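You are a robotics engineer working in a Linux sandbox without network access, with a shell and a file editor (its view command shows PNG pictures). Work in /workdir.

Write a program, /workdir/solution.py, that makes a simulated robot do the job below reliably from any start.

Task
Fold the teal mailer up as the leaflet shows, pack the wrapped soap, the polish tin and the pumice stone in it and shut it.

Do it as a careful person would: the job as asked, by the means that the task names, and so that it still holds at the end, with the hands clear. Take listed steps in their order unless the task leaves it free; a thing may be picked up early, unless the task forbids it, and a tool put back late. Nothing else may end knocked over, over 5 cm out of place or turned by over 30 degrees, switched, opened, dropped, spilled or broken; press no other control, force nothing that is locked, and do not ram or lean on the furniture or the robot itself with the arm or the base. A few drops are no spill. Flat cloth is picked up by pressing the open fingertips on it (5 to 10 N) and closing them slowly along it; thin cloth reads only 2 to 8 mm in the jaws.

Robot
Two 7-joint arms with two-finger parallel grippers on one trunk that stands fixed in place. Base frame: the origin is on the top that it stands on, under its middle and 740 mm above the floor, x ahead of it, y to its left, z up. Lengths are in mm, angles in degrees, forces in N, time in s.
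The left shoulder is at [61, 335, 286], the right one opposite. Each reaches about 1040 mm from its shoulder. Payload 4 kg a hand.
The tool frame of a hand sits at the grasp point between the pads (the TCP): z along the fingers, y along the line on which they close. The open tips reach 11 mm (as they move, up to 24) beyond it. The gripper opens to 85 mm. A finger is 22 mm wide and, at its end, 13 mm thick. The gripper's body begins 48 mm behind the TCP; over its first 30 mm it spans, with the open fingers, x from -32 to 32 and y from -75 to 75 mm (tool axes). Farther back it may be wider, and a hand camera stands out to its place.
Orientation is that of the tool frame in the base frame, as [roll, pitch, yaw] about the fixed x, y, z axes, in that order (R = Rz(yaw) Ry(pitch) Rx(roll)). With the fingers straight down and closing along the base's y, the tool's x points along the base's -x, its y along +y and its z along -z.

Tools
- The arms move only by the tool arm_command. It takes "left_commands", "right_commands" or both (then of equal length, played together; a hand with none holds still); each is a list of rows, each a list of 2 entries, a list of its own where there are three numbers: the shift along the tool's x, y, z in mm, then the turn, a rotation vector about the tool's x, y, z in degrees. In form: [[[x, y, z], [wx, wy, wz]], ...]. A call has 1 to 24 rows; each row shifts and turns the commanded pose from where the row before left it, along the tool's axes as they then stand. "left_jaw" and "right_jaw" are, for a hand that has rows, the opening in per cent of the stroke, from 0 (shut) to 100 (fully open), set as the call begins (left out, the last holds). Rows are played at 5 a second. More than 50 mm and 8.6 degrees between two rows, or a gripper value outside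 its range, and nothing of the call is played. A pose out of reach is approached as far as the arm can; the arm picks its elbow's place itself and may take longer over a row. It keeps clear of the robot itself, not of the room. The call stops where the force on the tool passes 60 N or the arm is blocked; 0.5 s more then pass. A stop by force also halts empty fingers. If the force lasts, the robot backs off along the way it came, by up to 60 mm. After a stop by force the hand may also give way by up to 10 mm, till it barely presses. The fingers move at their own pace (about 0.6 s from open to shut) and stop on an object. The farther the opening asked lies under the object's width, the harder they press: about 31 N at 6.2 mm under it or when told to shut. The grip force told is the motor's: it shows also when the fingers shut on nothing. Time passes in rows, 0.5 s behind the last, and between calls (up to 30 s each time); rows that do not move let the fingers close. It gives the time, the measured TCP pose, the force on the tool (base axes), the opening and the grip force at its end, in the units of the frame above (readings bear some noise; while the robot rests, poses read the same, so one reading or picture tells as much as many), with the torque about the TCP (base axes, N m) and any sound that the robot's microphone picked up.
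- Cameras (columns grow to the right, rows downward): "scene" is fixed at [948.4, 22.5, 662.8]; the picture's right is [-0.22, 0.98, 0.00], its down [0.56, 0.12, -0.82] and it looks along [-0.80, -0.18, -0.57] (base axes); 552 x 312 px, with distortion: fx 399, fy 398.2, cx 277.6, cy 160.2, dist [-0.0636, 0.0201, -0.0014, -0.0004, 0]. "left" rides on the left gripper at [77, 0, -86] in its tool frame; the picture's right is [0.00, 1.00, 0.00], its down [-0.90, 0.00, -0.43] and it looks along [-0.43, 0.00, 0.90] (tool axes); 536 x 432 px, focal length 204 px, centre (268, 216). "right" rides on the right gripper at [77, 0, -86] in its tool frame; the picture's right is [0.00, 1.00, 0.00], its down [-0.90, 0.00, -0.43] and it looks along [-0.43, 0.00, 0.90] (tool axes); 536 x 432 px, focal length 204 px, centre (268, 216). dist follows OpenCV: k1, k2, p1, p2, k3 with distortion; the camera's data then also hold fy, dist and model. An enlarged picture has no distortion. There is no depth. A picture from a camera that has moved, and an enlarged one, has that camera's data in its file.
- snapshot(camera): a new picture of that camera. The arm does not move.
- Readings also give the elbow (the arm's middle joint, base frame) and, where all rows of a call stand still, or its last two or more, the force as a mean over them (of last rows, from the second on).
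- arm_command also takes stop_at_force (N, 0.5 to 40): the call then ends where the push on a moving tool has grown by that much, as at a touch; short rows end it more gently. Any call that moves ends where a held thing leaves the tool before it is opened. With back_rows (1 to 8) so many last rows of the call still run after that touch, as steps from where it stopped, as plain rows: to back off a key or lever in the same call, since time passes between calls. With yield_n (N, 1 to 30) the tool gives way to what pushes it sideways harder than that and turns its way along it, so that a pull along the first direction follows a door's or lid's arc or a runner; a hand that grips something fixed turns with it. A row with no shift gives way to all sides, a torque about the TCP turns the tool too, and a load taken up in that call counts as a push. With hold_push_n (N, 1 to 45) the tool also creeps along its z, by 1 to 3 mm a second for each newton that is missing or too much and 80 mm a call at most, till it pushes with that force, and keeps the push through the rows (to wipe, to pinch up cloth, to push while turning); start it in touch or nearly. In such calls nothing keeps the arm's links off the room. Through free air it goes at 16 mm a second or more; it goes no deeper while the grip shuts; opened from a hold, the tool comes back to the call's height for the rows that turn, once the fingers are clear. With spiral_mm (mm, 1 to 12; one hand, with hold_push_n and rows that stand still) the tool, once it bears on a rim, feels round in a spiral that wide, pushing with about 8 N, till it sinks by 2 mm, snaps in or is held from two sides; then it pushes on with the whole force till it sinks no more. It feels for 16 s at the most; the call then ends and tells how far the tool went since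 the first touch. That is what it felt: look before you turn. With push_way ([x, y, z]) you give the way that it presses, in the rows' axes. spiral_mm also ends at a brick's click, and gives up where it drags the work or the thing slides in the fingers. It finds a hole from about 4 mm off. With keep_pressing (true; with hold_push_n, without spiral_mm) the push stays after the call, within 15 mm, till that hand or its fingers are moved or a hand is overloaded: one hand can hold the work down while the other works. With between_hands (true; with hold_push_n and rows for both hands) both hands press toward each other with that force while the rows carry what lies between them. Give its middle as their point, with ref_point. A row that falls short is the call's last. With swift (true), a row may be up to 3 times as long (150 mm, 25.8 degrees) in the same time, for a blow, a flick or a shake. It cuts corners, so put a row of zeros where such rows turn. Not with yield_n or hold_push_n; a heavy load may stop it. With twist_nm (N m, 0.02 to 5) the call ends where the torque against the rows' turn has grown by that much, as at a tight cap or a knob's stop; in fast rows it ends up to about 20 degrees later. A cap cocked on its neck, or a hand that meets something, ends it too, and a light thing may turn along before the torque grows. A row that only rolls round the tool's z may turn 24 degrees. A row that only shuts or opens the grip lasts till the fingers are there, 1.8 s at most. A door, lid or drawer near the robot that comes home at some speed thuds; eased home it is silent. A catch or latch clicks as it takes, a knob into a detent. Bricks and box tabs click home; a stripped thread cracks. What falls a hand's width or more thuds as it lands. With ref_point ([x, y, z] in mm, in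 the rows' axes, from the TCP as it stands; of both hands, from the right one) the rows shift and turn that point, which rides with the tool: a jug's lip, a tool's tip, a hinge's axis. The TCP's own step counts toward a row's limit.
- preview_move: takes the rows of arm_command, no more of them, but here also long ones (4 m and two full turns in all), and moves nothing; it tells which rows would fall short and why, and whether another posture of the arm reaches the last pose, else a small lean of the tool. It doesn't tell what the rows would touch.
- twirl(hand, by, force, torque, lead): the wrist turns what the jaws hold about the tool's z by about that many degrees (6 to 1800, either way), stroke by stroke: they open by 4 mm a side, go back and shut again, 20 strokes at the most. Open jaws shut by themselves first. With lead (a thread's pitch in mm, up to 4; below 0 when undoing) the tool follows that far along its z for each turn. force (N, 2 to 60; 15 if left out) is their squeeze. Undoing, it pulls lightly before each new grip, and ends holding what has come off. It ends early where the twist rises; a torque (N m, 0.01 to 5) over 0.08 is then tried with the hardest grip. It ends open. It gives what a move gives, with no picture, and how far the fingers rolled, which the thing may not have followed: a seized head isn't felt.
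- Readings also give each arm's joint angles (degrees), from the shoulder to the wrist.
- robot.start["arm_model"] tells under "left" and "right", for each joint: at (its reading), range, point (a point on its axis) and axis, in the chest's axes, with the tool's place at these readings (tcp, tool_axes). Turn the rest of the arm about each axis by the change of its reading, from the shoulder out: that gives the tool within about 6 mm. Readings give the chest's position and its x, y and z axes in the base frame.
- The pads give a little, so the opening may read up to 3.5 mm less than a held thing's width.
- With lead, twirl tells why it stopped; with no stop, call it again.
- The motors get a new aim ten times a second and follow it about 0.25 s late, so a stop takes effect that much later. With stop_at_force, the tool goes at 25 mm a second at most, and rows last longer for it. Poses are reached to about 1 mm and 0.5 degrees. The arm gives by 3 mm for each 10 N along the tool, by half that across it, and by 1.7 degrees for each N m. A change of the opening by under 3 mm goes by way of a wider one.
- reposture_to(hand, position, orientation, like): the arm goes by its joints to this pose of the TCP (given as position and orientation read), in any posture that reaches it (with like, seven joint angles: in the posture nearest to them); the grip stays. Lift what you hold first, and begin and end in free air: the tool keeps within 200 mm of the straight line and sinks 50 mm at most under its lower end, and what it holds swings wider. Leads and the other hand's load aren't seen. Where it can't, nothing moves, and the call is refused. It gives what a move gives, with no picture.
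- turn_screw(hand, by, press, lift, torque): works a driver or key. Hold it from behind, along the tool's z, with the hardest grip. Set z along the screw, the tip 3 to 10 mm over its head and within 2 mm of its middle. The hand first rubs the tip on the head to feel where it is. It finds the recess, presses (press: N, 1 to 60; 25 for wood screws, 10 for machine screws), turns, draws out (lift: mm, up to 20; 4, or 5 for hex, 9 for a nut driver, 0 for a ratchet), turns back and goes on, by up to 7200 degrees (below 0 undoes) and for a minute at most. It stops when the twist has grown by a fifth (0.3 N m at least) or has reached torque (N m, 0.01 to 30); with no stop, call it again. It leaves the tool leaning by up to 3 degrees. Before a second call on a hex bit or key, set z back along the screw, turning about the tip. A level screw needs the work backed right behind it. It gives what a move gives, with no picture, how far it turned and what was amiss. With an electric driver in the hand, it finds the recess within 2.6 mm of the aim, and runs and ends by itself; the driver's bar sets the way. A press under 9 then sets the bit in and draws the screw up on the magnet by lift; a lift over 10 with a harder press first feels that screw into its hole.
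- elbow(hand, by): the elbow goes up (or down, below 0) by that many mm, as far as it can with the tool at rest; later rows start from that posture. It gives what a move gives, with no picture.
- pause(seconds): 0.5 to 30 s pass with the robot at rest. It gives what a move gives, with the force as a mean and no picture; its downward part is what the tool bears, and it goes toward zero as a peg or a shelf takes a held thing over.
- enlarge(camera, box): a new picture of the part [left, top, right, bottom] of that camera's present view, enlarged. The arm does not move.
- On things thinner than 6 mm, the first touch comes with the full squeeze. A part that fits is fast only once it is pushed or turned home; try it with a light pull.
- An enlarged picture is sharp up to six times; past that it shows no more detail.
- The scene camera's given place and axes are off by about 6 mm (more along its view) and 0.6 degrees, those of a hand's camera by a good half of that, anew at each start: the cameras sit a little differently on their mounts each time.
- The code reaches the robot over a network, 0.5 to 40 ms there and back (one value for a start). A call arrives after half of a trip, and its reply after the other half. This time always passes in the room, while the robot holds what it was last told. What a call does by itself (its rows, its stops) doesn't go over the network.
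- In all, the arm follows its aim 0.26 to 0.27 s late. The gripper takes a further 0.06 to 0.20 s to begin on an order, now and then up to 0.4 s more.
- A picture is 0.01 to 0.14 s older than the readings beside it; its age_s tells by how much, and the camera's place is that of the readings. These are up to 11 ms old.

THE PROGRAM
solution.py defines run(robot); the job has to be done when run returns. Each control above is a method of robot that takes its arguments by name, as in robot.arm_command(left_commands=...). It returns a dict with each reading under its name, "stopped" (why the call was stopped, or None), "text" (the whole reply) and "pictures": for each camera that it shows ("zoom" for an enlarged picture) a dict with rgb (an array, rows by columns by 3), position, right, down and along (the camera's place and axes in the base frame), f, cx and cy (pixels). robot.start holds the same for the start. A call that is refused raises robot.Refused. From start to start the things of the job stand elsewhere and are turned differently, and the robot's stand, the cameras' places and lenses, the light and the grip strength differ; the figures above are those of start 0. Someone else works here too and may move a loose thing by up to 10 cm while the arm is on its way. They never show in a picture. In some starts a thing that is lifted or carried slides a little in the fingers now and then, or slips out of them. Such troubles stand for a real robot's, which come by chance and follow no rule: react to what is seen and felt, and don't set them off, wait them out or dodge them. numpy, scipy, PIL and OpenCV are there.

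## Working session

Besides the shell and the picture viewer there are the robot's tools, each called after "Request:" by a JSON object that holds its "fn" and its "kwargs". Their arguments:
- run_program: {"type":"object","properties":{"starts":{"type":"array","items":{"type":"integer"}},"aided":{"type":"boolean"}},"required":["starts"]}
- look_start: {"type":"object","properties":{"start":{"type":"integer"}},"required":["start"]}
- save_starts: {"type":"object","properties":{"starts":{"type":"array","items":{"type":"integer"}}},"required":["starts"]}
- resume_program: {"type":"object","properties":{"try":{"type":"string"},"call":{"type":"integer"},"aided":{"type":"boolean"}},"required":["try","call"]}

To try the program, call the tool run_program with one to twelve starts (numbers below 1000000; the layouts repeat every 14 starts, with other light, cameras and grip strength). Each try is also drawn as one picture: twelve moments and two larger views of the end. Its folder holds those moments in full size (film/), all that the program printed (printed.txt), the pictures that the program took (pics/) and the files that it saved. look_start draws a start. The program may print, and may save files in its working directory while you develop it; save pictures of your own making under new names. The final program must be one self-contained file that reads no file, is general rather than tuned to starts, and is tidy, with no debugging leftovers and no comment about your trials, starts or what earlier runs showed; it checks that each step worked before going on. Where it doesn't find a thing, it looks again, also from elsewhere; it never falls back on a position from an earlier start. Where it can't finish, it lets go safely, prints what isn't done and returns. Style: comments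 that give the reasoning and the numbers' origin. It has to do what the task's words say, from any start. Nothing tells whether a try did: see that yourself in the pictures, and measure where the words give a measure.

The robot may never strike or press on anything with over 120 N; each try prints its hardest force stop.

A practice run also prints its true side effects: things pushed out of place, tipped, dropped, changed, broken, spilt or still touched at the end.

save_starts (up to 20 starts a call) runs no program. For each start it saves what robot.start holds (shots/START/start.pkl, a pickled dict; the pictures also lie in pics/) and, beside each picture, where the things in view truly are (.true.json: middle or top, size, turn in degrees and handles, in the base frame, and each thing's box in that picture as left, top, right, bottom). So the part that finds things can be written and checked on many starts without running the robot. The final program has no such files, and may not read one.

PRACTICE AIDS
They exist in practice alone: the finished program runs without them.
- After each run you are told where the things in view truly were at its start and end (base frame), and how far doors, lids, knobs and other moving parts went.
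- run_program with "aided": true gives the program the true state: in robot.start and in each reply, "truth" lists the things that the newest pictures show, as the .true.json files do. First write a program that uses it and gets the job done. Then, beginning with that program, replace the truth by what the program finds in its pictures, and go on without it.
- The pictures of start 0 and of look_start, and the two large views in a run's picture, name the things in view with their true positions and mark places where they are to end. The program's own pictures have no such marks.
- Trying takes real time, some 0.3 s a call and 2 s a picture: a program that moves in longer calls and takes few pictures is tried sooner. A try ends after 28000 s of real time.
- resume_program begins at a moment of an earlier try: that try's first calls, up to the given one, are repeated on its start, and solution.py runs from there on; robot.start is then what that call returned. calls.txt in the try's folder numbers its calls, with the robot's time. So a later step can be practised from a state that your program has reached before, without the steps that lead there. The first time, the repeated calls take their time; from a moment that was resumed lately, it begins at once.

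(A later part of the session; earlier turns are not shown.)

Request:
{"fn": "run_program", "kwargs": {"starts": [105,109,110,111,112,113,114,115,116,117,118,119], "aided": true}}

```text
start 105: the program ran to its end; ended at 1316 s after 958 calls; force stops 0; side effects: none; picture: runs/092_start105/film.png
truly, at the start (base frame, mm): teal mailer middle [165.0, -195.0, 2.0], turned 46.0 degrees; wrapped soap middle [381.0, 53.0, 9.0], turned 139.0 degrees; teal mailer inside top [163.0, -192.0, 3.0], turned 46.0 degrees; polish tin middle [139.0, 210.0, 9.0], turned 126.0 degrees; pumice stone middle [242.0, 47.0, 9.0], turned -80.0 degrees; heating element middle [388.0, 170.0, 68.0], turned 45.0 degrees; heating element middle [434.0, 216.0, 68.0], turned 45.0 degrees; terminal cap middle [487.0, 71.0, 13.0], turned 45.0 degrees; clamp bar middle [463.0, 136.0, 14.0], turned 45.0 degrees; rod thermostat middle [350.0, 252.0, 79.0], turned 45.0 degrees; terminal cap middle [526.0, 110.0, 13.0], turned 45.0 degrees; brass thumb nut middle [572.0, 156.0, 18.0], turned 45.0 degrees; anode seal middle [526.0, 202.0, 16.0], turned 45.0 degrees; anode rod middle [413.0, 308.0, 60.0], turned 45.0 degrees; teal mailer right inner wall middle [306.0, -51.0, 2.0], turned to 0.0 degrees (shut 90.0, open 0.0); teal mailer right front ear middle [314.0, -165.0, 2.0], turned to -0.0 degrees (shut 90.0, open 0.0)
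truly, at the end (base frame, mm): teal mailer middle [260.0, -23.0, 2.0], turned -44.0 degrees; heating element middle [434.0, 216.0, 68.0], turned 45.0 degrees; rod thermostat middle [350.0, 252.0, 79.0], turned 45.0 degrees; heating element middle [388.0, 170.0, 68.0], turned 45.0 degrees; anode rod middle [413.0, 308.0, 60.0], turned 45.0 degrees; anode seal middle [526.0, 202.0, 16.0], turned 45.0 degrees; heater flange middle [622.0, 291.0, 94.0], turned 45.0 degrees; clamp bar middle [463.0, 136.0, 14.0], turned 45.0 degrees; brass thumb nut middle [572.0, 156.0, 18.0], turned 45.0 degrees; terminal cap middle [526.0, 110.0, 13.0], turned 45.0 degrees; terminal cap middle [487.0, 71.0, 13.0], turned 45.0 degrees; teal mailer right wall top middle [331.0, -93.0, 63.0], turned to 78.4 degrees (shut 90.0, open 0.0); teal mailer right front ear middle [308.0, -116.0, 31.0], turned to 89.5 degrees (shut 90.0, open 0.0); teal mailer right outer wall middle [333.0, -95.0, 32.0], turned to 89.7 degrees (shut 90.0, open 0.0); teal mailer right inner wall middle [328.0, -90.0, 34.0], turned to 100.8 degrees (shut 90.0, open 0.0); teal mailer right lid wing middle [324.0, -85.0, 38.0], turned to 96.0 degrees (shut 90.0, open 0.0)
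truly, parts that move: teal mailer right inner wall turns from 90 (shut) to 0 (open) degrees: 0 at the start, -0.7 to 127.7 on the way, 100.8 at the end; teal mailer right front ear turns from 90 (shut) to 0 (open) degrees: -0 at the start, -8.5 to 165.1 on the way, 89.5 at the end; teal mailer right outer wall turns from 90 (shut) to 0 (open) degrees: 0 at the start, -0.2 to 90.5 on the way, 89.7 at the end; teal mailer right wall top turns from 90 (shut) to 0 (open) degrees: 0 at the start, -0.7 to 81.7 on the way, 78.4 at the end; teal mailer front wall turns from 90 (shut) to 0 (open) degrees: -0 at the start, -0.1 to 139 on the way, 88.4 at the end; teal mailer right back ear turns from 90 (shut) to 0 (open) degrees: 0 at the start, -18.7 to 165.5 on the way, 89.5 at the end; teal mailer back wall turns from 90 (shut) to 0 (open) degrees: -0 at the start, -0 to 151.3 on the way, 91.3 at the end; teal mailer right lid wing turns from 90 (shut) to 0 (open) degrees: 0 at the start, 0 to 172 on the way, 96 at the end
calls 958 pics 180 t 1316 cpu 164

start 109: the program ran to its end; ended at 1010 s after 759 calls; force stops 0; side effects: none; picture: runs/092_start109/film.png
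truly, at the start (base frame, mm): teal mailer middle [258.0, -1.0, 2.0], turned 102.0 degrees; wrapped soap middle [321.0, 319.0, 9.0], turned -66.0 degrees; teal mailer inside top [254.0, -2.0, 3.0], turned 102.0 degrees; polish tin middle [186.0, 361.0, 9.0], turned -163.0 degrees; pumice stone middle [4.0, 225.0, 9.0], turned -121.0 degrees; teal mailer front wall middle [343.0, 16.0, 2.0], turned to 0.0 degrees (shut 90.0, open 0.0); teal mailer right front ear middle [316.0, 138.0, 2.0], turned to -0.0 degrees (shut 90.0, open 0.0); brass thumb nut middle [345.0, 565.0, 18.0], turned 90.0 degrees; heating element middle [205.0, 510.0, 68.0], turned 90.0 degrees; heater flange middle [285.0, 695.0, 94.0], turned 90.0 degrees; teal mailer right outer wall middle [231.0, 130.0, 2.0], turned to -0.0 degrees (shut 90.0, open 0.0); teal mailer left front ear middle [367.0, -106.0, 2.0], turned to -0.0 degrees (shut 90.0, open 0.0); terminal cap middle [345.0, 500.0, 13.0], turned 90.0 degrees; anode seal middle [280.0, 565.0, 16.0], turned 90.0 degrees; heating element middle [205.0, 445.0, 68.0], turned 90.0 degrees; teal mailer right wall top middle [224.0, 163.0, 2.0], turned to 0.0 degrees (shut 90.0, open 0.0)
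truly, at the end (base frame, mm): teal mailer middle [244.0, -47.0, 2.0], turned 60.0 degrees; teal mailer inside top [241.0, -45.0, 3.0], turned 60.0 degrees; pumice stone middle [240.0, -46.0, 12.0], turned -31.0 degrees; tall peg middle [275.0, -445.0, 59.0], turned 90.0 degrees; tall peg middle [275.0, -388.0, 59.0], turned 90.0 degrees; ball finial middle [348.0, -448.0, 17.0], turned 90.0 degrees; ball finial middle [348.0, -388.0, 17.0], turned 90.0 degrees; tall peg middle [210.0, -445.0, 59.0], turned 90.0 degrees; tall peg middle [210.0, -388.0, 59.0], turned 90.0 degrees; teal mailer right wall top middle [295.0, 39.0, 63.0], turned to 79.0 degrees (shut 90.0, open 0.0); teal mailer right outer wall middle [296.0, 42.0, 32.0], turned to 89.6 degrees (shut 90.0, open 0.0); teal mailer right inner wall middle [293.0, 36.0, 34.0], turned to 100.2 degrees (shut 90.0, open 0.0); teal mailer right lid wing middle [289.0, 31.0, 38.0], turned to 94.8 degrees (shut 90.0, open 0.0); terminal cap middle [345.0, 445.0, 13.0], turned 90.0 degrees; heating element middle [205.0, 445.0, 68.0], turned 90.0 degrees; drainer frame middle [275.0, -650.0, 20.0], turned 90.0 degrees
truly, parts that move: teal mailer front wall turns from 90 (shut) to 0 (open) degrees: 0 at the start, 0 to 147 on the way, 89.1 at the end; teal mailer right front ear turns from 90 (shut) to 0 (open) degrees: -0 at the start, -27.9 to 160.2 on the way, 89.5 at the end; teal mailer right outer wall turns from 90 (shut) to 0 (open) degrees: -0 at the start, -0.1 to 90.5 on the way, 89.6 at the end; teal mailer left front ear turns from 90 (shut) to 0 (open) degrees: -0 at the start, -27.9 to 161.8 on the way, 89.5 at the end; teal mailer right wall top turns from 90 (shut) to 0 (open) degrees: 0 at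 the start, -0.3 to 82.3 on the way, 79 at the end; teal mailer left inner wall turns from 90 (shut) to 0 (open) degrees: 0 at the start, 0 to 109.5 on the way, 98.5 at the end; teal mailer left wall top turns from 90 (shut) to 0 (open) degrees: 0 at the start, 0 to 90.1 on the way, 80.7 at the end; teal mailer left outer wall turns from 90 (shut) to 0 (open) degrees: -0 at the start, -0.2 to 90.4 on the way, 89.6 at the end
calls 759 pics 142 t 1010 cpu 112

start 110: the program ran to its end; ended at 1203 s after 939 calls; force stops 1, the hardest at 60 N; side effects: none; picture: runs/092_start110/film.png
truly, at the start (base frame, mm): teal mailer middle [185.0, -97.0, 2.0], turned 95.0 degrees; wrapped soap middle [213.0, 275.0, 9.0], turned -33.0 degrees; teal mailer inside top [181.0, -98.0, 3.0], turned 95.0 degrees; polish tin middle [24.0, 193.0, 9.0], turned -35.0 degrees; pumice stone middle [106.0, 217.0, 9.0], turned -79.0 degrees; brass thumb nut middle [295.0, 515.0, 18.0], turned 90.0 degrees; heater flange middle [235.0, 645.0, 94.0], turned 90.0 degrees; terminal cap middle [295.0, 450.0, 13.0], turned 90.0 degrees; teal mailer right front ear middle [259.0, 34.0, 2.0], turned to -0.0 degrees (shut 90.0, open 0.0); anode seal middle [230.0, 515.0, 16.0], turned 90.0 degrees; teal mailer front wall middle [271.0, -90.0, 2.0], turned to 0.0 degrees (shut 90.0, open 0.0); terminal cap middle [295.0, 395.0, 13.0], turned 90.0 degrees; clamp bar middle [232.0, 423.0, 14.0], turned 90.0 degrees; teal mailer right outer wall middle [173.0, 36.0, 2.0], turned to -0.0 degrees (shut 90.0, open 0.0); teal mailer right wall top middle [170.0, 70.0, 2.0], turned to 0.0 degrees (shut 90.0, open 0.0); teal mailer right inner wall middle [167.0, 103.0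, 2.0], turned to 0.0 degrees (shut 90.0, open 0.0)
truly, at the end (base frame, mm): tall peg middle [225.0, -495.0, 59.0], turned 90.0 degrees; ball finial middle [298.0, -498.0, 17.0], turned 90.0 degrees; tall peg middle [225.0, -438.0, 59.0], turned 90.0 degrees; ball finial middle [298.0, -438.0, 17.0], turned 90.0 degrees; terminal cap middle [295.0, 395.0, 13.0], turned 90.0 degrees; tall peg middle [160.0, -495.0, 59.0], turned 90.0 degrees; terminal cap middle [295.0, 450.0, 13.0], turned 90.0 degrees; tall peg middle [160.0, -438.0, 59.0], turned 90.0 degrees; clamp bar middle [232.0, 423.0, 14.0], turned 90.0 degrees; brass thumb nut middle [295.0, 515.0, 18.0], turned 90.0 degrees; heating element middle [155.0, 395.0, 68.0], turned 90.0 degrees; drainer frame middle [225.0, -700.0, 20.0], turned 90.0 degrees; teal mailer right wall top middle [226.0, 120.0, 63.0], turned to 77.1 degrees (shut 90.0, open 0.0); heating element middle [155.0, 460.0, 68.0], turned 90.0 degrees; anode seal middle [230.0, 515.0, 16.0], turned 90.0 degrees; teal mailer right outer wall middle [225.0, 124.0, 32.0], turned to 89.7 degrees (shut 90.0, open 0.0)
truly, parts that move: teal mailer right front ear turns from 90 (shut) to 0 (open) degrees: -0 at the start, -50.2 to 164.7 on the way, 89.5 at the end; teal mailer front wall turns from 90 (shut) to 0 (open) degrees: 0 at the start, 0 to 152.6 on the way, 89.1 at the end; teal mailer right outer wall turns from 90 (shut) to 0 (open) degrees: -0 at the start, -6.2 to 90.4 on the way, 89.7 at the end; teal mailer right wall top turns from 90 (shut) to 0 (open) degrees: 0 at the start, -0.1 to 80.2 on the way, 77.1 at the end; teal mailer right inner wall turns from 90 (shut) to 0 (open) degrees: 0 at the start, -0.1 to 111.1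 on the way, 101.7 at the end; teal mailer left inner wall turns from 90 (shut) to 0 (open) degrees: 0 at the start, 0 to 109.6 on the way, 99.2 at the end; teal mailer left front ear turns from 90 (shut) to 0 (open) degrees: -0 at the start, -50.2 to 165.2 on the way, 89.7 at the end; teal mailer left outer wall turns from 90 (shut) to 0 (open) degrees: -0 at the start, -0.1 to 90.5 on the way, 89.6 at the end
Could not lift the front wall: stopped in row 2 (left hand): the force on the tool passed its limit at 60 N (the readings are from after the stop); the commanded pose is now the measured one
Could not fold the first back ear: the card jams
calls 939 pics 166 t 1203 cpu 110

start 111: the program ran to its end; ended at 1700 s after 1311 calls; force stops 0; side effects: none; picture: runs/092_start111/film.png
truly, at the start (base frame, mm): teal mailer middle [270.0, -368.0, 2.0], turned 90.0 degrees; wrapped soap middle [262.0, -20.0, 9.0], turned -108.0 degrees; teal mailer inside top [266.0, -368.0, 3.0], turned 90.0 degrees; polish tin middle [148.0, 0.0, 9.0], turned -111.0 degrees; pumice stone middle [49.0, -110.0, 9.0], turned 4.0 degrees; terminal cap middle [295.0, 95.0, 13.0], turned 90.0 degrees; teal mailer right inner wall middle [270.0, -167.0, 2.0], turned to 0.0 degrees (shut 90.0, open 0.0); teal mailer right wall top middle [270.0, -200.0, 2.0], turned to 0.0 degrees (shut 90.0, open 0.0); terminal cap middle [295.0, 150.0, 13.0], turned 90.0 degrees; heating element middle [155.0, 95.0, 68.0], turned 90.0 degrees; teal mailer right front ear middle [356.0, -243.0, 2.0], turned to -0.0 degrees (shut 90.0, open 0.0); clamp bar middle [232.0, 123.0, 14.0], turned 90.0 degrees; teal mailer right outer wall middle [270.0, -234.0, 2.0], turned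 to 0.0 degrees (shut 90.0, open 0.0); heating element middle [155.0, 160.0, 68.0], turned 90.0 degrees; brass thumb nut middle [295.0, 215.0, 18.0], turned 90.0 degrees; teal mailer left front ear middle [356.0, -493.0, 2.0], turned to -0.0 degrees (shut 90.0, open 0.0)
truly, at the end (base frame, mm): tall peg middle [160.0, -738.0, 59.0], turned 90.0 degrees; tall peg middle [225.0, -738.0, 59.0], turned 90.0 degrees; tall peg middle [160.0, -795.0, 59.0], turned 90.0 degrees; tall peg middle [225.0, -795.0, 59.0], turned 90.0 degrees; cutlery pot middle [62.0, -772.0, 48.0], turned 90.0 degrees; brass thumb nut middle [295.0, 215.0, 18.0], turned 90.0 degrees; ball finial middle [298.0, -738.0, 17.0], turned 90.0 degrees; terminal cap middle [295.0, 150.0, 13.0], turned 90.0 degrees; heater flange middle [235.0, 345.0, 94.0], turned 90.0 degrees; ball finial middle [298.0, -798.0, 17.0], turned 90.0 degrees; anode seal middle [230.0, 215.0, 16.0], turned 90.0 degrees; terminal cap middle [295.0, 95.0, 13.0], turned 90.0 degrees; clamp bar middle [232.0, 123.0, 14.0], turned 90.0 degrees; heating element middle [155.0, 160.0, 68.0], turned 90.0 degrees; heating element middle [155.0, 95.0, 68.0], turned 90.0 degrees; teal mailer right wall top middle [187.0, -11.0, 63.0], turned to 76.6 degrees (shut 90.0, open 0.0)
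truly, parts that move: teal mailer right inner wall turns from 90 (shut) to 0 (open) degrees: 0 at the start, -0.1 to 132 on the way, 102.4 at the end; teal mailer right wall top turns from 90 (shut) to 0 (open) degrees: 0 at the start, -0.4 to 80.5 on the way, 76.6 at the end; teal mailer right front ear turns from 90 (shut) to 0 (open) degrees: -0 at the start, -27.9 to 165.1 on the way, 89.5 at the end; teal mailer right outer wall turns from 90 (shut) to 0 (open) degrees: 0 at the start, -1.5 to 90.5 on the way, 89.7 at the end; teal mailer left front ear turns from 90 (shut) to 0 (open) degrees: -0 at the start, -27.9 to 169.1 on the way, 89.5 at the end; teal mailer right back ear turns from 90 (shut) to 0 (open) degrees: 0 at the start, -24.3 to 164.9 on the way, 89.5 at the end; teal mailer back wall turns from 90 (shut) to 0 (open) degrees: -0 at the start, -0 to 154.4 on the way, 86 at the end; teal mailer right lid wing turns from 90 (shut) to 0 (open) degrees: 0 at the start, 0 to 172 on the way, 96.3 at the end
calls 1311 pics 224 t 1700 cpu 247

start 112: the program ran to its end; ended at 1197 s after 899 calls; force stops 0; side effects: none; picture: runs/092_start112/film.png
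truly, at the start (base frame, mm): teal mailer middle [135.0, -168.0, 2.0], turned 48.0 degrees; wrapped soap middle [358.0, 9.0, 9.0], turned 72.0 degrees; teal mailer inside top [132.0, -165.0, 3.0], turned 48.0 degrees; pumice stone middle [235.0, 158.0, 9.0], turned 82.0 degrees; heating element middle [434.0, 216.0, 68.0], turned 45.0 degrees; terminal cap middle [526.0, 110.0, 13.0], turned 45.0 degrees; brass thumb nut middle [572.0, 156.0, 18.0], turned 45.0 degrees; heating element middle [388.0, 170.0, 68.0], turned 45.0 degrees; terminal cap middle [487.0, 71.0, 13.0], turned 45.0 degrees; clamp bar middle [463.0, 136.0, 14.0], turned 45.0 degrees; anode seal middle [526.0, 202.0, 16.0], turned 45.0 degrees; rod thermostat middle [350.0, 252.0, 79.0], turned 45.0 degrees; heater flange middle [622.0, 291.0, 94.0], turned 45.0 degrees; anode rod middle [413.0, 308.0, 60.0], turned 45.0 degrees; teal mailer right front ear middle [283.0, -133.0, 2.0], turned to -0.0 degrees (shut 90.0, open 0.0); teal mailer right inner wall middle [271.0, -19.0, 2.0], turned to 0.0 degrees (shut 90.0, open 0.0)
truly, at the end (base frame, mm): teal mailer middle [240.0, -44.0, 2.0], turned -11.0 degrees; heating element middle [434.0, 216.0, 68.0], turned 45.0 degrees; rod thermostat middle [350.0, 252.0, 79.0], turned 45.0 degrees; heating element middle [388.0, 170.0, 68.0], turned 45.0 degrees; anode rod middle [413.0, 308.0, 60.0], turned 45.0 degrees; anode seal middle [526.0, 202.0, 16.0], turned 45.0 degrees; heater flange middle [622.0, 291.0, 94.0], turned 45.0 degrees; clamp bar middle [463.0, 136.0, 14.0], turned 45.0 degrees; brass thumb nut middle [572.0, 156.0, 18.0], turned 45.0 degrees; terminal cap middle [526.0, 110.0, 13.0], turned 45.0 degrees; terminal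 cap middle [487.0, 71.0, 13.0], turned 45.0 degrees; teal mailer right wall top middle [338.0, -64.0, 63.0], turned to 83.3 degrees (shut 90.0, open 0.0); teal mailer right outer wall middle [342.0, -65.0, 32.0], turned to 89.6 degrees (shut 90.0, open 0.0); teal mailer right inner wall middle [335.0, -63.0, 33.0], turned to 95.9 degrees (shut 90.0, open 0.0); teal mailer right lid wing middle [329.0, -58.0, 38.0], turned to 96.8 degrees (shut 90.0, open 0.0); teal mailer front wall middle [229.0, -100.0, 32.0], turned to 90.4 degrees (shut 90.0, open 0.0)
truly, parts that move: teal mailer right front ear turns from 90 (shut) to 0 (open) degrees: -0 at the start, -13.2 to 166 on the way, 89.5 at the end; teal mailer right inner wall turns from 90 (shut) to 0 (open) degrees: 0 at the start, 0 to 127.8 on the way, 95.9 at the end; teal mailer right outer wall turns from 90 (shut) to 0 (open) degrees: -0 at the start, -0.1 to 90.5 on the way, 89.6 at the end; teal mailer right back ear turns from 90 (shut) to 0 (open) degrees: 0 at the start, -18.6 to 162.6 on the way, 89.5 at the end; teal mailer right wall top turns from 90 (shut) to 0 (open) degrees: 0 at the start, -0.1 to 86.4 on the way, 83.3 at the end; teal mailer front wall turns from 90 (shut) to 0 (open) degrees: 0 at the start, 0 to 141.2 on the way, 90.4 at the end; teal mailer right lid wing turns from 90 (shut) to 0 (open) degrees: 0 at the start, 0 to 172 on the way, 96.8 at the end; teal mailer back wall turns from 90 (shut) to 0 (open) degrees: -0 at the start, -0 to 151.3 on the way, 87.4 at the end
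calls 899 pics 170 t 1197 cpu 133

start 113: the program ran to its end; ended at 1149 s after 908 calls; force stops 0; side effects: none; picture: runs/092_start113/film.png
truly, at the start (base frame, mm): teal mailer middle [216.0, -78.0, 2.0], turned 75.0 degrees; wrapped soap middle [289.0, 247.0, 9.0], turned -180.0 degrees; teal mailer inside top [212.0, -77.0, 3.0], turned 75.0 degrees; polish tin middle [178.0, 314.0, 9.0], turned -1.0 degrees; pumice stone middle [111.0, 192.0, 9.0], turned 139.0 degrees; teal mailer right front ear middle [331.0, 21.0, 2.0], turned to -0.0 degrees (shut 90.0, open 0.0); teal mailer front wall middle [299.0, -100.0, 2.0], turned to 0.0 degrees (shut 90.0, open 0.0); teal mailer right outer wall middle [250.0, 52.0, 2.0], turned to -0.0 degrees (shut 90.0, open 0.0); terminal cap middle [295.0, 395.0, 13.0], turned 90.0 degrees; teal mailer right wall top middle [259.0, 84.0, 2.0], turned to 0.0 degrees (shut 90.0, open 0.0); terminal cap middle [295.0, 450.0, 13.0], turned 90.0 degrees; teal mailer right inner wall middle [268.0, 116.0, 2.0], turned to 0.0 degrees (shut 90.0, open 0.0); brass thumb nut middle [295.0, 515.0, 18.0], turned 90.0 degrees; clamp bar middle [232.0, 423.0, 14.0], turned 90.0 degrees; heating element middle [155.0, 395.0, 68.0], turned 90.0 degrees; teal mailer right back ear middle [165.0, 65.0, 2.0], turned to 0.0 degrees (shut 90.0, open 0.0)
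truly, at the end (base frame, mm): terminal cap middle [295.0, 450.0, 13.0], turned 90.0 degrees; brass thumb nut middle [295.0, 515.0, 18.0], turned 90.0 degrees; terminal cap middle [295.0, 395.0, 13.0], turned 90.0 degrees; teal mailer left wall top middle [272.0, -73.0, 63.0], turned to 77.2 degrees (shut 90.0, open 0.0); teal mailer left outer wall middle [272.0, -77.0, 32.0], turned to 89.7 degrees (shut 90.0, open 0.0); teal mailer left inner wall middle [271.0, -70.0, 34.0], turned to 101.9 degrees (shut 90.0, open 0.0); teal mailer left lid wing middle [265.0, -64.0, 38.0], turned to 96.8 degrees (shut 90.0, open 0.0); clamp bar middle [232.0, 423.0, 14.0], turned 90.0 degrees; anode seal middle [230.0, 515.0, 16.0], turned 90.0 degrees; heater flange middle [235.0, 645.0, 94.0], turned 90.0 degrees; ball finial middle [298.0, -438.0, 17.0], turned 90.0 degrees; heating element middle [155.0, 460.0, 68.0], turned 90.0 degrees; heating element middle [155.0, 395.0, 68.0], turned 90.0 degrees; teal mailer front wall middle [304.0, 37.0, 32.0], turned to 89.7 degrees (shut 90.0, open 0.0); teal mailer tuck flap middle [300.0, 36.0, 31.0], turned to 85.0 degrees (shut 90.0, open 0.0); teal mailer lid middle [246.0, 23.0, 60.0], turned to 94.2 degrees (shut 90.0, open 0.0)
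truly, parts that move: teal mailer right front ear turns from 90 (shut) to 0 (open) degrees: -0 at the start, -45.6 to 161.8 on the way, 89.5 at the end; teal mailer front wall turns from 90 (shut) to 0 (open) degrees: 0 at the start, 0 to 151.3 on the way, 89.7 at the end; teal mailer right outer wall turns from 90 (shut) to 0 (open) degrees: -0 at the start, -0.2 to 90.5 on the way, 89.6 at the end; teal mailer right wall top turns from 90 (shut) to 0 (open) degrees: 0 at the start, 0 to 88.1 on the way, 85.1 at the end; teal mailer right inner wall turns from 90 (shut) to 0 (open) degrees: 0 at the start, 0 to 127.5 on the way, 94.1 at the end; teal mailer right back ear turns from 90 (shut) to 0 (open) degrees: 0 at the start, -18.8 to 159.6 on the way, 89.8 at the end; teal mailer left front ear turns from 90 (shut) to 0 (open) degrees: -0 at the start, -45.6 to 164.3 on the way, 90.1 at the end; teal mailer left inner wall turns from 90 (shut) to 0 (open) degrees: 0 at the start, 0 to 133.4 on the way, 101.9 at the end
Could not roll the first side wall: the side wall's tabs did not catch
calls 908 pics 157 t 1149 cpu 97

start 114: the program ran to its end; ended at 2364 s after 1879 calls; force stops 1, the hardest at 62 N; side effects: none; picture: runs/092_start114/film.png
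truly, at the start (base frame, mm): teal mailer middle [203.0, -388.0, 2.0], turned 98.0 degrees; wrapped soap middle [284.0, -67.0, 9.0], turned 178.0 degrees; teal mailer inside top [199.0, -388.0, 3.0], turned 98.0 degrees; polish tin middle [112.0, -52.0, 9.0], turned -25.0 degrees; pumice stone middle [38.0, -148.0, 9.0], turned -81.0 degrees; terminal cap middle [295.0, 95.0, 13.0], turned 90.0 degrees; heating element middle [155.0, 95.0, 68.0], turned 90.0 degrees; terminal cap middle [295.0, 150.0, 13.0], turned 90.0 degrees; clamp bar middle [232.0, 123.0, 14.0], turned 90.0 degrees; teal mailer left front ear middle [306.0, -499.0, 2.0], turned to -0.0 degrees (shut 90.0, open 0.0); heating element middle [155.0, 160.0, 68.0], turned 90.0 degrees; teal mailer right front ear middle [270.0, -252.0, 2.0], turned to -0.0 degrees (shut 90.0, open 0.0); brass thumb nut middle [295.0, 215.0, 18.0], turned 90.0 degrees; teal mailer right inner wall middle [174.0, -189.0, 2.0], turned to 0.0 degrees (shut 90.0, open 0.0); teal mailer right wall top middle [179.0, -222.0, 2.0], turned to 0.0 degrees (shut 90.0, open 0.0); ball finial middle [298.0, -738.0, 17.0], turned 90.0 degrees
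truly, at the end (base frame, mm): teal mailer middle [243.0, -165.0, 2.0], turned 91.0 degrees; tall peg middle [160.0, -795.0, 59.0], turned 90.0 degrees; tall peg middle [225.0, -795.0, 59.0], turned 90.0 degrees; tall peg middle [160.0, -738.0, 59.0], turned 90.0 degrees; tall peg middle [225.0, -738.0, 59.0], turned 90.0 degrees; cutlery pot middle [62.0, -772.0, 48.0], turned 90.0 degrees; terminal cap middle [295.0, 150.0, 13.0], turned 90.0 degrees; brass thumb nut middle [295.0, 215.0, 18.0], turned 90.0 degrees; ball finial middle [298.0, -798.0, 17.0], turned 90.0 degrees; terminal cap middle [295.0, 95.0, 13.0], turned 90.0 degrees; ball finial middle [298.0, -738.0, 17.0], turned 90.0 degrees; clamp bar middle [232.0, 123.0, 14.0], turned 90.0 degrees; heating element middle [155.0, 160.0, 68.0], turned 90.0 degrees; anode seal middle [230.0, 215.0, 16.0], turned 90.0 degrees; heating element middle [156.0, 97.0, 68.0], turned 90.0 degrees; drainer frame middle [225.0, -1000.0, 20.0], turned 90.0 degrees
truly, parts that move: teal mailer left front ear turns from 90 (shut) to 0 (open) degrees: -0 at the start, -23.2 to 165.5 on the way, 89.5 at the end; teal mailer right front ear turns from 90 (shut) to 0 (open) degrees: -0 at the start, -23.2 to 164.5 on the way, 89.5 at the end; teal mailer right inner wall turns from 90 (shut) to 0 (open) degrees: 0 at the start, -1.5 to 133.3 on the way, 97.6 at the end; teal mailer right wall top turns from 90 (shut) to 0 (open) degrees: 0 at the start, -2.3 to 85.7 on the way, 81.7 at the end; teal mailer right outer wall turns from 90 (shut) to 0 (open) degrees: -0 at the start, -0.9 to 90.5 on the way, 89.6 at the end; teal mailer front wall turns from 90 (shut) to 0 (open) degrees: 0 at the start, 0 to 144.8 on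 the way, 89.9 at the end; teal mailer right back ear turns from 90 (shut) to 0 (open) degrees: 0 at the start, -12.4 to 163.7 on the way, 89.5 at the end; teal mailer back wall turns from 90 (shut) to 0 (open) degrees: -0 at the start, -0 to 148.1 on the way, 86.4 at the end
Could not roll the first side wall: the mailer does not come to rest at a good place
Could not fold the second front ear: a pose was out of reach
Could not pack the wrapped soap: stopped in row 22 (right hand): the held thing left the tool; the commanded pose is now the measured one
Could not pack the wrapped soap: stopped in row 9 (right hand): the held thing left the tool; the commanded pose is now the measured one
Could not shut the lid: it did not hold
calls 1879 pics 318 t 2364 cpu 363

start 115: the program ran to its end; ended at 1046 s after 828 calls; force stops 0; side effects: none; picture: runs/092_start115/film.png
truly, at the start (base frame, mm): teal mailer middle [266.0, -64.0, 2.0], turned 79.0 degrees; wrapped soap middle [292.0, 239.0, 9.0], turned -12.0 degrees; teal mailer inside top [263.0, -63.0, 3.0], turned 79.0 degrees; polish tin middle [206.0, 323.0, 9.0], turned -16.0 degrees; pumice stone middle [157.0, 201.0, 9.0], turned 19.0 degrees; teal mailer front wall middle [352.0, -81.0, 2.0], turned to -0.0 degrees (shut 90.0, open 0.0); teal mailer right front ear middle [375.0, 42.0, 2.0], turned to -0.0 degrees (shut 90.0, open 0.0); brass thumb nut middle [295.0, 515.0, 18.0], turned 90.0 degrees; teal mailer right outer wall middle [292.0, 67.0, 2.0], turned to 0.0 degrees (shut 90.0, open 0.0); heater flange middle [235.0, 645.0, 94.0], turned 90.0 degrees; terminal cap middle [295.0, 450.0, 13.0], turned 90.0 degrees; teal mailer right wall top middle [299.0,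 100.0, 2.0], turned to 0.0 degrees (shut 90.0, open 0.0); teal mailer right inner wall middle [306.0, 133.0, 2.0], turned to 0.0 degrees (shut 90.0, open 0.0); teal mailer left front ear middle [326.0, -203.0, 2.0], turned to -0.0 degrees (shut 90.0, open 0.0); terminal cap middle [295.0, 395.0, 13.0], turned 90.0 degrees; teal mailer back wall middle [181.0, -47.0, 2.0], turned to -0.0 degrees (shut 90.0, open 0.0)
truly, at the end (base frame, mm): teal mailer middle [250.0, 22.0, 2.0], turned 104.0 degrees; teal mailer inside top [246.0, 21.0, 3.0], turned 104.0 degrees; brass thumb nut middle [295.0, 515.0, 18.0], turned 90.0 degrees; terminal cap middle [295.0, 450.0, 13.0], turned 90.0 degrees; heater flange middle [235.0, 645.0, 94.0], turned 90.0 degrees; anode seal middle [230.0, 515.0, 16.0], turned 90.0 degrees; terminal cap middle [295.0, 395.0, 13.0], turned 90.0 degrees; heating element middle [155.0, 460.0, 68.0], turned 90.0 degrees; clamp bar middle [232.0, 423.0, 14.0], turned 90.0 degrees; heating element middle [155.0, 395.0, 68.0], turned 90.0 degrees; teal mailer left wall top middle [274.0, -75.0, 63.0], turned to 78.8 degrees (shut 90.0, open 0.0); teal mailer left outer wall middle [275.0, -78.0, 32.0], turned to 89.6 degrees (shut 90.0, open 0.0); teal mailer left inner wall middle [273.0, -71.0, 34.0], turned to 100.4 degrees (shut 90.0, open 0.0); teal mailer left lid wing middle [266.0, -66.0, 38.0], turned to 97.0 degrees (shut 90.0, open 0.0); rod thermostat middle [70.0, 425.0, 79.0], turned 90.0 degrees; anode rod middle [75.0, 510.0, 60.0], turned 90.0 degrees
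truly, parts that move: teal mailer front wall turns from 90 (shut) to 0 (open) degrees: -0 at the start, -0 to 155.7 on the way, 90.8 at the end; teal mailer right front ear turns from 90 (shut) to 0 (open) degrees: -0 at the start, -61.3 to 166.1 on the way, 89.5 at the end; teal mailer right outer wall turns from 90 (shut) to 0 (open) degrees: 0 at the start, -0.2 to 90.5 on the way, 89.6 at the end; teal mailer right wall top turns from 90 (shut) to 0 (open) degrees: 0 at the start, -0.7 to 86 on the way, 82.5 at the end; teal mailer right inner wall turns from 90 (shut) to 0 (open) degrees: 0 at the start, 0 to 127.5 on the way, 96.7 at the end; teal mailer left front ear turns from 90 (shut) to 0 (open) degrees: -0 at the start, -61.3 to 162.6 on the way, 89.5 at the end; teal mailer back wall turns from 90 (shut) to 0 (open) degrees: -0 at the start, -0.1 to 154.9 on the way, 86.4 at the end; teal mailer left inner wall turns from 90 (shut) to 0 (open) degrees: 0 at the start, 0 to 133.8 on the way, 100.4 at the end
Could not shut the lid: it did not hold
calls 828 pics 151 t 1046 cpu 83

start 116: the program ran to its end; ended at 1024 s after 788 calls; force stops 0; side effects: none; picture: runs/092_start116/film.png
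truly, at the start (base frame, mm): teal mailer middle [242.0, -51.0, 2.0], turned 87.0 degrees; wrapped soap middle [254.0, 326.0, 9.0], turned -8.0 degrees; teal mailer inside top [238.0, -51.0, 3.0], turned 87.0 degrees; polish tin middle [112.0, 192.0, 9.0], turned 178.0 degrees; pumice stone middle [16.0, 200.0, 9.0], turned -90.0 degrees; brass thumb nut middle [345.0, 565.0, 18.0], turned 90.0 degrees; terminal cap middle [345.0, 500.0, 13.0], turned 90.0 degrees; terminal cap middle [345.0, 445.0, 13.0], turned 90.0 degrees; anode seal middle [280.0, 565.0, 16.0], turned 90.0 degrees; heater flange middle [285.0, 695.0, 94.0], turned 90.0 degrees; clamp bar middle [282.0, 473.0, 14.0], turned 90.0 degrees; teal mailer front wall middle [329.0, -56.0, 2.0], turned to 0.0 degrees (shut 90.0, open 0.0); heating element middle [205.0, 510.0, 68.0], turned 90.0 degrees; teal mailer right front ear middle [334.0, 69.0, 2.0], turned to -0.0 degrees (shut 90.0, open 0.0); heating element middle [205.0, 445.0, 68.0], turned 90.0 degrees; teal mailer right outer wall middle [249.0, 83.0, 2.0], turned to -0.0 degrees (shut 90.0, open 0.0)
truly, at the end (base frame, mm): teal mailer middle [259.0, 51.0, 2.0], turned 45.0 degrees; wrapped soap middle [287.0, 94.0, 12.0], turned -43.0 degrees; teal mailer inside top [256.0, 54.0, 3.0], turned 45.0 degrees; pumice stone middle [257.0, 56.0, 12.0], turned 135.0 degrees; tall peg middle [275.0, -445.0, 59.0], turned 90.0 degrees; ball finial middle [348.0, -448.0, 17.0], turned 90.0 degrees; tall peg middle [275.0, -388.0, 59.0], turned 90.0 degrees; tall peg middle [210.0, -445.0, 59.0], turned 90.0 degrees; ball finial middle [348.0, -388.0, 17.0], turned 90.0 degrees; terminal cap middle [345.0, 445.0, 13.0], turned 90.0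 degrees; tall peg middle [210.0, -388.0, 59.0], turned 90.0 degrees; drainer frame middle [275.0, -650.0, 20.0], turned 90.0 degrees; teal mailer right wall top middle [329.0, 122.0, 63.0], turned to 83.6 degrees (shut 90.0, open 0.0); heating element middle [205.0, 445.0, 68.0], turned 90.0 degrees; teal mailer right back ear middle [307.0, 144.0, 30.0], turned to 89.5 degrees (shut 90.0, open 0.0); clamp bar middle [282.0, 473.0, 14.0], turned 90.0 degrees
truly, parts that move: teal mailer front wall turns from 90 (shut) to 0 (open) degrees: 0 at the start, 0 to 149.6 on the way, 89.1 at the end; teal mailer right front ear turns from 90 (shut) to 0 (open) degrees: -0 at the start, -38.8 to 161.5 on the way, 89.5 at the end; teal mailer right outer wall turns from 90 (shut) to 0 (open) degrees: -0 at the start, -0.1 to 90.4 on the way, 89.6 at the end; teal mailer back wall turns from 90 (shut) to 0 (open) degrees: -0 at the start, -0.1 to 152.6 on the way, 91.3 at the end; teal mailer left front ear turns from 90 (shut) to 0 (open) degrees: -0 at the start, -38.8 to 162.1 on the way, 89.5 at the end; teal mailer right wall top turns from 90 (shut) to 0 (open) degrees: 0 at the start, -0.6 to 85.6 on the way, 83.6 at the end; teal mailer left outer wall turns from 90 (shut) to 0 (open) degrees: -0 at the start, -0.1 to 90.4 on the way, 89.6 at the end; teal mailer left back ear turns from 90 (shut) to 0 (open) degrees: 0 at the start, -21 to 165.1 on the way, 89.5 at the end
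calls 788 pics 146 t 1024 cpu 94

start 117: the program ran to its end; ended at 1051 s after 837 calls; force stops 0; side effects: none; picture: runs/092_start117/film.png
truly, at the start (base frame, mm): teal mailer middle [237.0, 22.0, 2.0], turned 84.0 degrees; wrapped soap middle [290.0, 308.0, 9.0], turned 90.0 degrees; teal mailer inside top [233.0, 23.0, 3.0], turned 84.0 degrees; polish tin middle [185.0, 332.0, 9.0], turned -50.0 degrees; pumice stone middle [4.0, 232.0, 9.0], turned -155.0 degrees; brass thumb nut middle [345.0, 565.0, 18.0], turned 90.0 degrees; teal mailer front wall middle [323.0, 14.0, 2.0], turned to 0.0 degrees (shut 90.0, open 0.0); terminal cap middle [345.0, 500.0, 13.0], turned 90.0 degrees; heater flange middle [285.0, 695.0, 94.0], turned 90.0 degrees; teal mailer right front ear middle [334.0, 138.0, 2.0], turned to -0.0 degrees (shut 90.0, open 0.0); terminal cap middle [345.0, 445.0, 13.0], turned 90.0 degrees; anode seal middle [280.0, 565.0, 16.0], turned 90.0 degrees; heating element middle [205.0, 510.0, 68.0], turned 90.0 degrees; teal mailer left front ear middle [310.0, -110.0, 2.0], turned to -0.0 degrees (shut 90.0, open 0.0); clamp bar middle [282.0, 473.0, 14.0], turned 90.0 degrees; teal mailer right outer wall middle [250.0, 156.0, 2.0], turned to -0.0 degrees (shut 90.0, open 0.0)
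truly, at the end (base frame, mm): tall peg middle [275.0, -445.0, 59.0], turned 90.0 degrees; tall peg middle [275.0, -388.0, 59.0], turned 90.0 degrees; ball finial middle [348.0, -448.0, 17.0], turned 90.0 degrees; ball finial middle [348.0, -388.0, 17.0], turned 90.0 degrees; terminal cap middle [345.0, 445.0, 13.0], turned 90.0 degrees; tall peg middle [210.0, -445.0, 59.0], turned 90.0 degrees; tall peg middle [210.0, -388.0, 59.0], turned 90.0 degrees; terminal cap middle [345.0, 500.0, 13.0], turned 90.0 degrees; teal mailer right wall top middle [303.0, 125.0, 63.0], turned to 82.8 degrees (shut 90.0, open 0.0); heating element middle [205.0, 445.0, 68.0], turned 90.0 degrees; clamp bar middle [282.0, 473.0, 14.0], turned 90.0 degrees; teal mailer right outer wall middle [303.0, 128.0, 32.0], turned to 89.6 degrees (shut 90.0, open 0.0); teal mailer right inner wall middle [303.0, 121.0, 33.0], turned to 96.5 degrees (shut 90.0, open 0.0); heating element middle [205.0, 510.0, 68.0], turned 90.0 degrees; brass thumb nut middle [345.0, 565.0, 18.0], turned 90.0 degrees; drainer frame middle [275.0, -650.0, 20.0], turned 90.0 degrees
truly, parts that move: teal mailer front wall turns from 90 (shut) to 0 (open) degrees: 0 at the start, 0 to 147 on the way, 89.1 at the end; teal mailer right front ear turns from 90 (shut) to 0 (open) degrees: -0 at the start, -27.9 to 165.2 on the way, 89.5 at the end; teal mailer left front ear turns from 90 (shut) to 0 (open) degrees: -0 at the start, -27.9 to 164.2 on the way, 89.6 at the end; teal mailer right outer wall turns from 90 (shut) to 0 (open) degrees: -0 at the start, -0.1 to 90.5 on the way, 89.6 at the end; teal mailer left inner wall turns from 90 (shut) to 0 (open) degrees: 0 at the start, -0.1 to 109.7 on the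 way, 95 at the end; teal mailer left wall top turns from 90 (shut) to 0 (open) degrees: 0 at the start, -0.6 to 90.3 on the way, 84.3 at the end; teal mailer back wall turns from 90 (shut) to 0 (open) degrees: -0 at the start, -0.1 to 151.4 on the way, 91.3 at the end; teal mailer right wall top turns from 90 (shut) to 0 (open) degrees: 0 at the start, -0.8 to 86 on the way, 82.8 at the end
calls 837 pics 136 t 1051 cpu 96

start 118: the program ran to its end; ended at 1232 s after 923 calls; force stops 0; side effects: none; picture: runs/092_start118/film.png
truly, at the start (base frame, mm): teal mailer middle [164.0, -127.0, 2.0], turned 28.0 degrees; wrapped soap middle [297.0, 61.0, 9.0], turned -5.0 degrees; teal mailer inside top [162.0, -123.0, 3.0], turned 28.0 degrees; polish tin middle [125.0, 204.0, 9.0], turned -70.0 degrees; pumice stone middle [248.0, 161.0, 9.0], turned -140.0 degrees; heating element middle [434.0, 216.0, 68.0], turned 45.0 degrees; rod thermostat middle [350.0, 252.0, 79.0], turned 45.0 degrees; anode rod middle [413.0, 308.0, 60.0], turned 45.0 degrees; heating element middle [388.0, 170.0, 68.0], turned 45.0 degrees; anode seal middle [526.0, 202.0, 16.0], turned 45.0 degrees; heater flange middle [622.0, 291.0, 94.0], turned 45.0 degrees; brass thumb nut middle [572.0, 156.0, 18.0], turned 45.0 degrees; clamp bar middle [463.0, 136.0, 14.0], turned 45.0 degrees; terminal cap middle [526.0, 110.0, 13.0], turned 45.0 degrees; terminal cap middle [487.0, 71.0, 13.0], turned 45.0 degrees; teal mailer right front ear middle [314.0, -145.0, 2.0], turned to -0.0 degrees (shut 90.0, open 0.0)
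truly, at the end (base frame, mm): rod thermostat middle [350.0, 252.0, 79.0], turned 45.0 degrees; anode rod middle [413.0, 308.0, 60.0], turned 45.0 degrees; heating element middle [434.0, 216.0, 68.0], turned 45.0 degrees; heating element middle [388.0, 170.0, 68.0], turned 45.0 degrees; heater flange middle [622.0, 291.0, 94.0], turned 45.0 degrees; heater flange leaflet middle [357.0, 555.0, 133.0], turned 45.0 degrees; anode seal middle [526.0, 202.0, 16.0], turned 45.0 degrees; clamp bar middle [463.0, 136.0, 14.0], turned 45.0 degrees; brass thumb nut middle [572.0, 156.0, 18.0], turned 45.0 degrees; teal mailer right wall top middle [355.0, -56.0, 63.0], turned to 81.3 degrees (shut 90.0, open 0.0); terminal cap middle [526.0, 110.0, 13.0], turned 45.0 degrees; teal mailer right front ear middle [338.0, -84.0, 31.0], turned to 89.5 degrees (shut 90.0, open 0.0); teal mailer right outer wall middle [358.0, -58.0, 32.0], turned to 89.6 degrees (shut 90.0, open 0.0); terminal cap middle [487.0, 71.0, 13.0], turned 45.0 degrees; teal mailer right inner wall middle [352.0, -54.0, 34.0], turned to 98.0 degrees (shut 90.0, open 0.0); teal mailer right lid wing middle [347.0, -50.0, 38.0], turned to 95.7 degrees (shut 90.0, open 0.0)
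truly, parts that move: teal mailer right front ear turns from 90 (shut) to 0 (open) degrees: -0 at the start, -52.5 to 165.8 on the way, 89.5 at the end; teal mailer right outer wall turns from 90 (shut) to 0 (open) degrees: -0 at the start, -0.1 to 90.5 on the way, 89.6 at the end; teal mailer right wall top turns from 90 (shut) to 0 (open) degrees: 0 at the start, -0.7 to 84.3 on the way, 81.3 at the end; teal mailer right inner wall turns from 90 (shut) to 0 (open) degrees: 0 at the start, -0.1 to 122 on the way, 98 at the end; teal mailer right back ear turns from 90 (shut) to 0 (open) degrees: 0 at the start, -42.8 to 160.8 on the way, 89.5 at the end; teal mailer front wall turns from 90 (shut) to 0 (open) degrees: 0 at the start, 0 to 153.1 on the way, 88.8 at the end; teal mailer back wall turns from 90 (shut) to 0 (open) degrees: -0 at the start, -0 to 151.8 on the way, 91.3 at the end; teal mailer right lid wing turns from 90 (shut) to 0 (open) degrees: 0 at the start, -12.5 to 172 on the way, 95.7 at the end
Could not raise the back wall: the wrapped soap comes down on something
calls 923 pics 177 t 1232 cpu 133

start 119: the program ran to its end; ended at 1401 s after 1094 calls; force stops 0; side effects: none; picture: runs/092_start119/film.png
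truly, at the start (base frame, mm): teal mailer middle [165.0, -195.0, 2.0], turned 46.0 degrees; wrapped soap middle [381.0, 53.0, 9.0], turned 139.0 degrees; teal mailer inside top [163.0, -192.0, 3.0], turned 46.0 degrees; polish tin middle [139.0, 210.0, 9.0], turned 126.0 degrees; pumice stone middle [242.0, 47.0, 9.0], turned -80.0 degrees; heating element middle [388.0, 170.0, 68.0], turned 45.0 degrees; heating element middle [434.0, 216.0, 68.0], turned 45.0 degrees; rod thermostat middle [350.0, 252.0, 79.0], turned 45.0 degrees; clamp bar middle [463.0, 136.0, 14.0], turned 45.0 degrees; terminal cap middle [487.0, 71.0, 13.0], turned 45.0 degrees; terminal cap middle [526.0, 110.0, 13.0], turned 45.0 degrees; anode rod middle [413.0, 308.0, 60.0], turned 45.0 degrees; anode seal middle [526.0, 202.0, 16.0], turned 45.0 degrees; brass thumb nut middle [572.0, 156.0, 18.0], turned 45.0 degrees; heater flange middle [622.0, 291.0, 94.0], turned 45.0 degrees; teal mailer right inner wall middle [306.0, -51.0, 2.0], turned to 0.0 degrees (shut 90.0, open 0.0)
truly, at the end (base frame, mm): heating element middle [434.0, 216.0, 68.0], turned 45.0 degrees; rod thermostat middle [350.0, 252.0, 79.0], turned 45.0 degrees; heating element middle [388.0, 170.0, 68.0], turned 45.0 degrees; anode rod middle [413.0, 308.0, 60.0], turned 45.0 degrees; anode seal middle [526.0, 202.0, 16.0], turned 45.0 degrees; heater flange middle [622.0, 291.0, 94.0], turned 45.0 degrees; clamp bar middle [463.0, 136.0, 14.0], turned 45.0 degrees; brass thumb nut middle [572.0, 156.0, 18.0], turned 45.0 degrees; terminal cap middle [526.0, 110.0, 13.0], turned 45.0 degrees; terminal cap middle [487.0, 71.0, 13.0], turned 45.0 degrees; teal mailer right wall top middle [348.0, -112.0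, 63.0], turned to 83.8 degrees (shut 90.0, open 0.0); teal mailer right front ear middle [324.0, -137.0, 33.0], turned to 89.5 degrees (shut 90.0, open 0.0); teal mailer right outer wall middle [351.0, -115.0, 32.0], turned to 89.6 degrees (shut 90.0, open 0.0); teal mailer right inner wall middle [345.0, -110.0, 33.0], turned to 95.5 degrees (shut 90.0, open 0.0); teal mailer right lid wing middle [341.0, -105.0, 38.0], turned to 94.7 degrees (shut 90.0, open 0.0); teal mailer back wall middle [316.0, -2.0, 32.0], turned to 91.3 degrees (shut 90.0, open 0.0)
truly, parts that move: teal mailer right inner wall turns from 90 (shut) to 0 (open) degrees: 0 at the start, 0 to 126 on the way, 95.5 at the end; teal mailer right outer wall turns from 90 (shut) to 0 (open) degrees: 0 at the start, 0 to 90.5 on the way, 89.6 at the end; teal mailer right front ear turns from 90 (shut) to 0 (open) degrees: -0 at the start, -14.3 to 163.3 on the way, 89.5 at the end; teal mailer right wall top turns from 90 (shut) to 0 (open) degrees: 0 at the start, 0 to 86.9 on the way, 83.8 at the end; teal mailer front wall turns from 90 (shut) to 0 (open) degrees: -0 at the start, -1.1 to 141.8 on the way, 84.1 at the end; teal mailer right back ear turns from 90 (shut) to 0 (open) degrees: 0 at the start, -15.9 to 166.7 on the way, 89.5 at the end; teal mailer back wall turns from 90 (shut) to 0 (open) degrees: -0 at the start, -0 to 150 on the way, 91.3 at the end; teal mailer right lid wing turns from 90 (shut) to 0 (open) degrees: 0 at the start, 0 to 171.7 on the way, 94.7 at the end
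Could not fold the first back ear: stopped in row 7 (left hand): the held thing left the tool; the commanded pose is now the measured one
calls 1094 pics 192 t 1400 cpu 155
```

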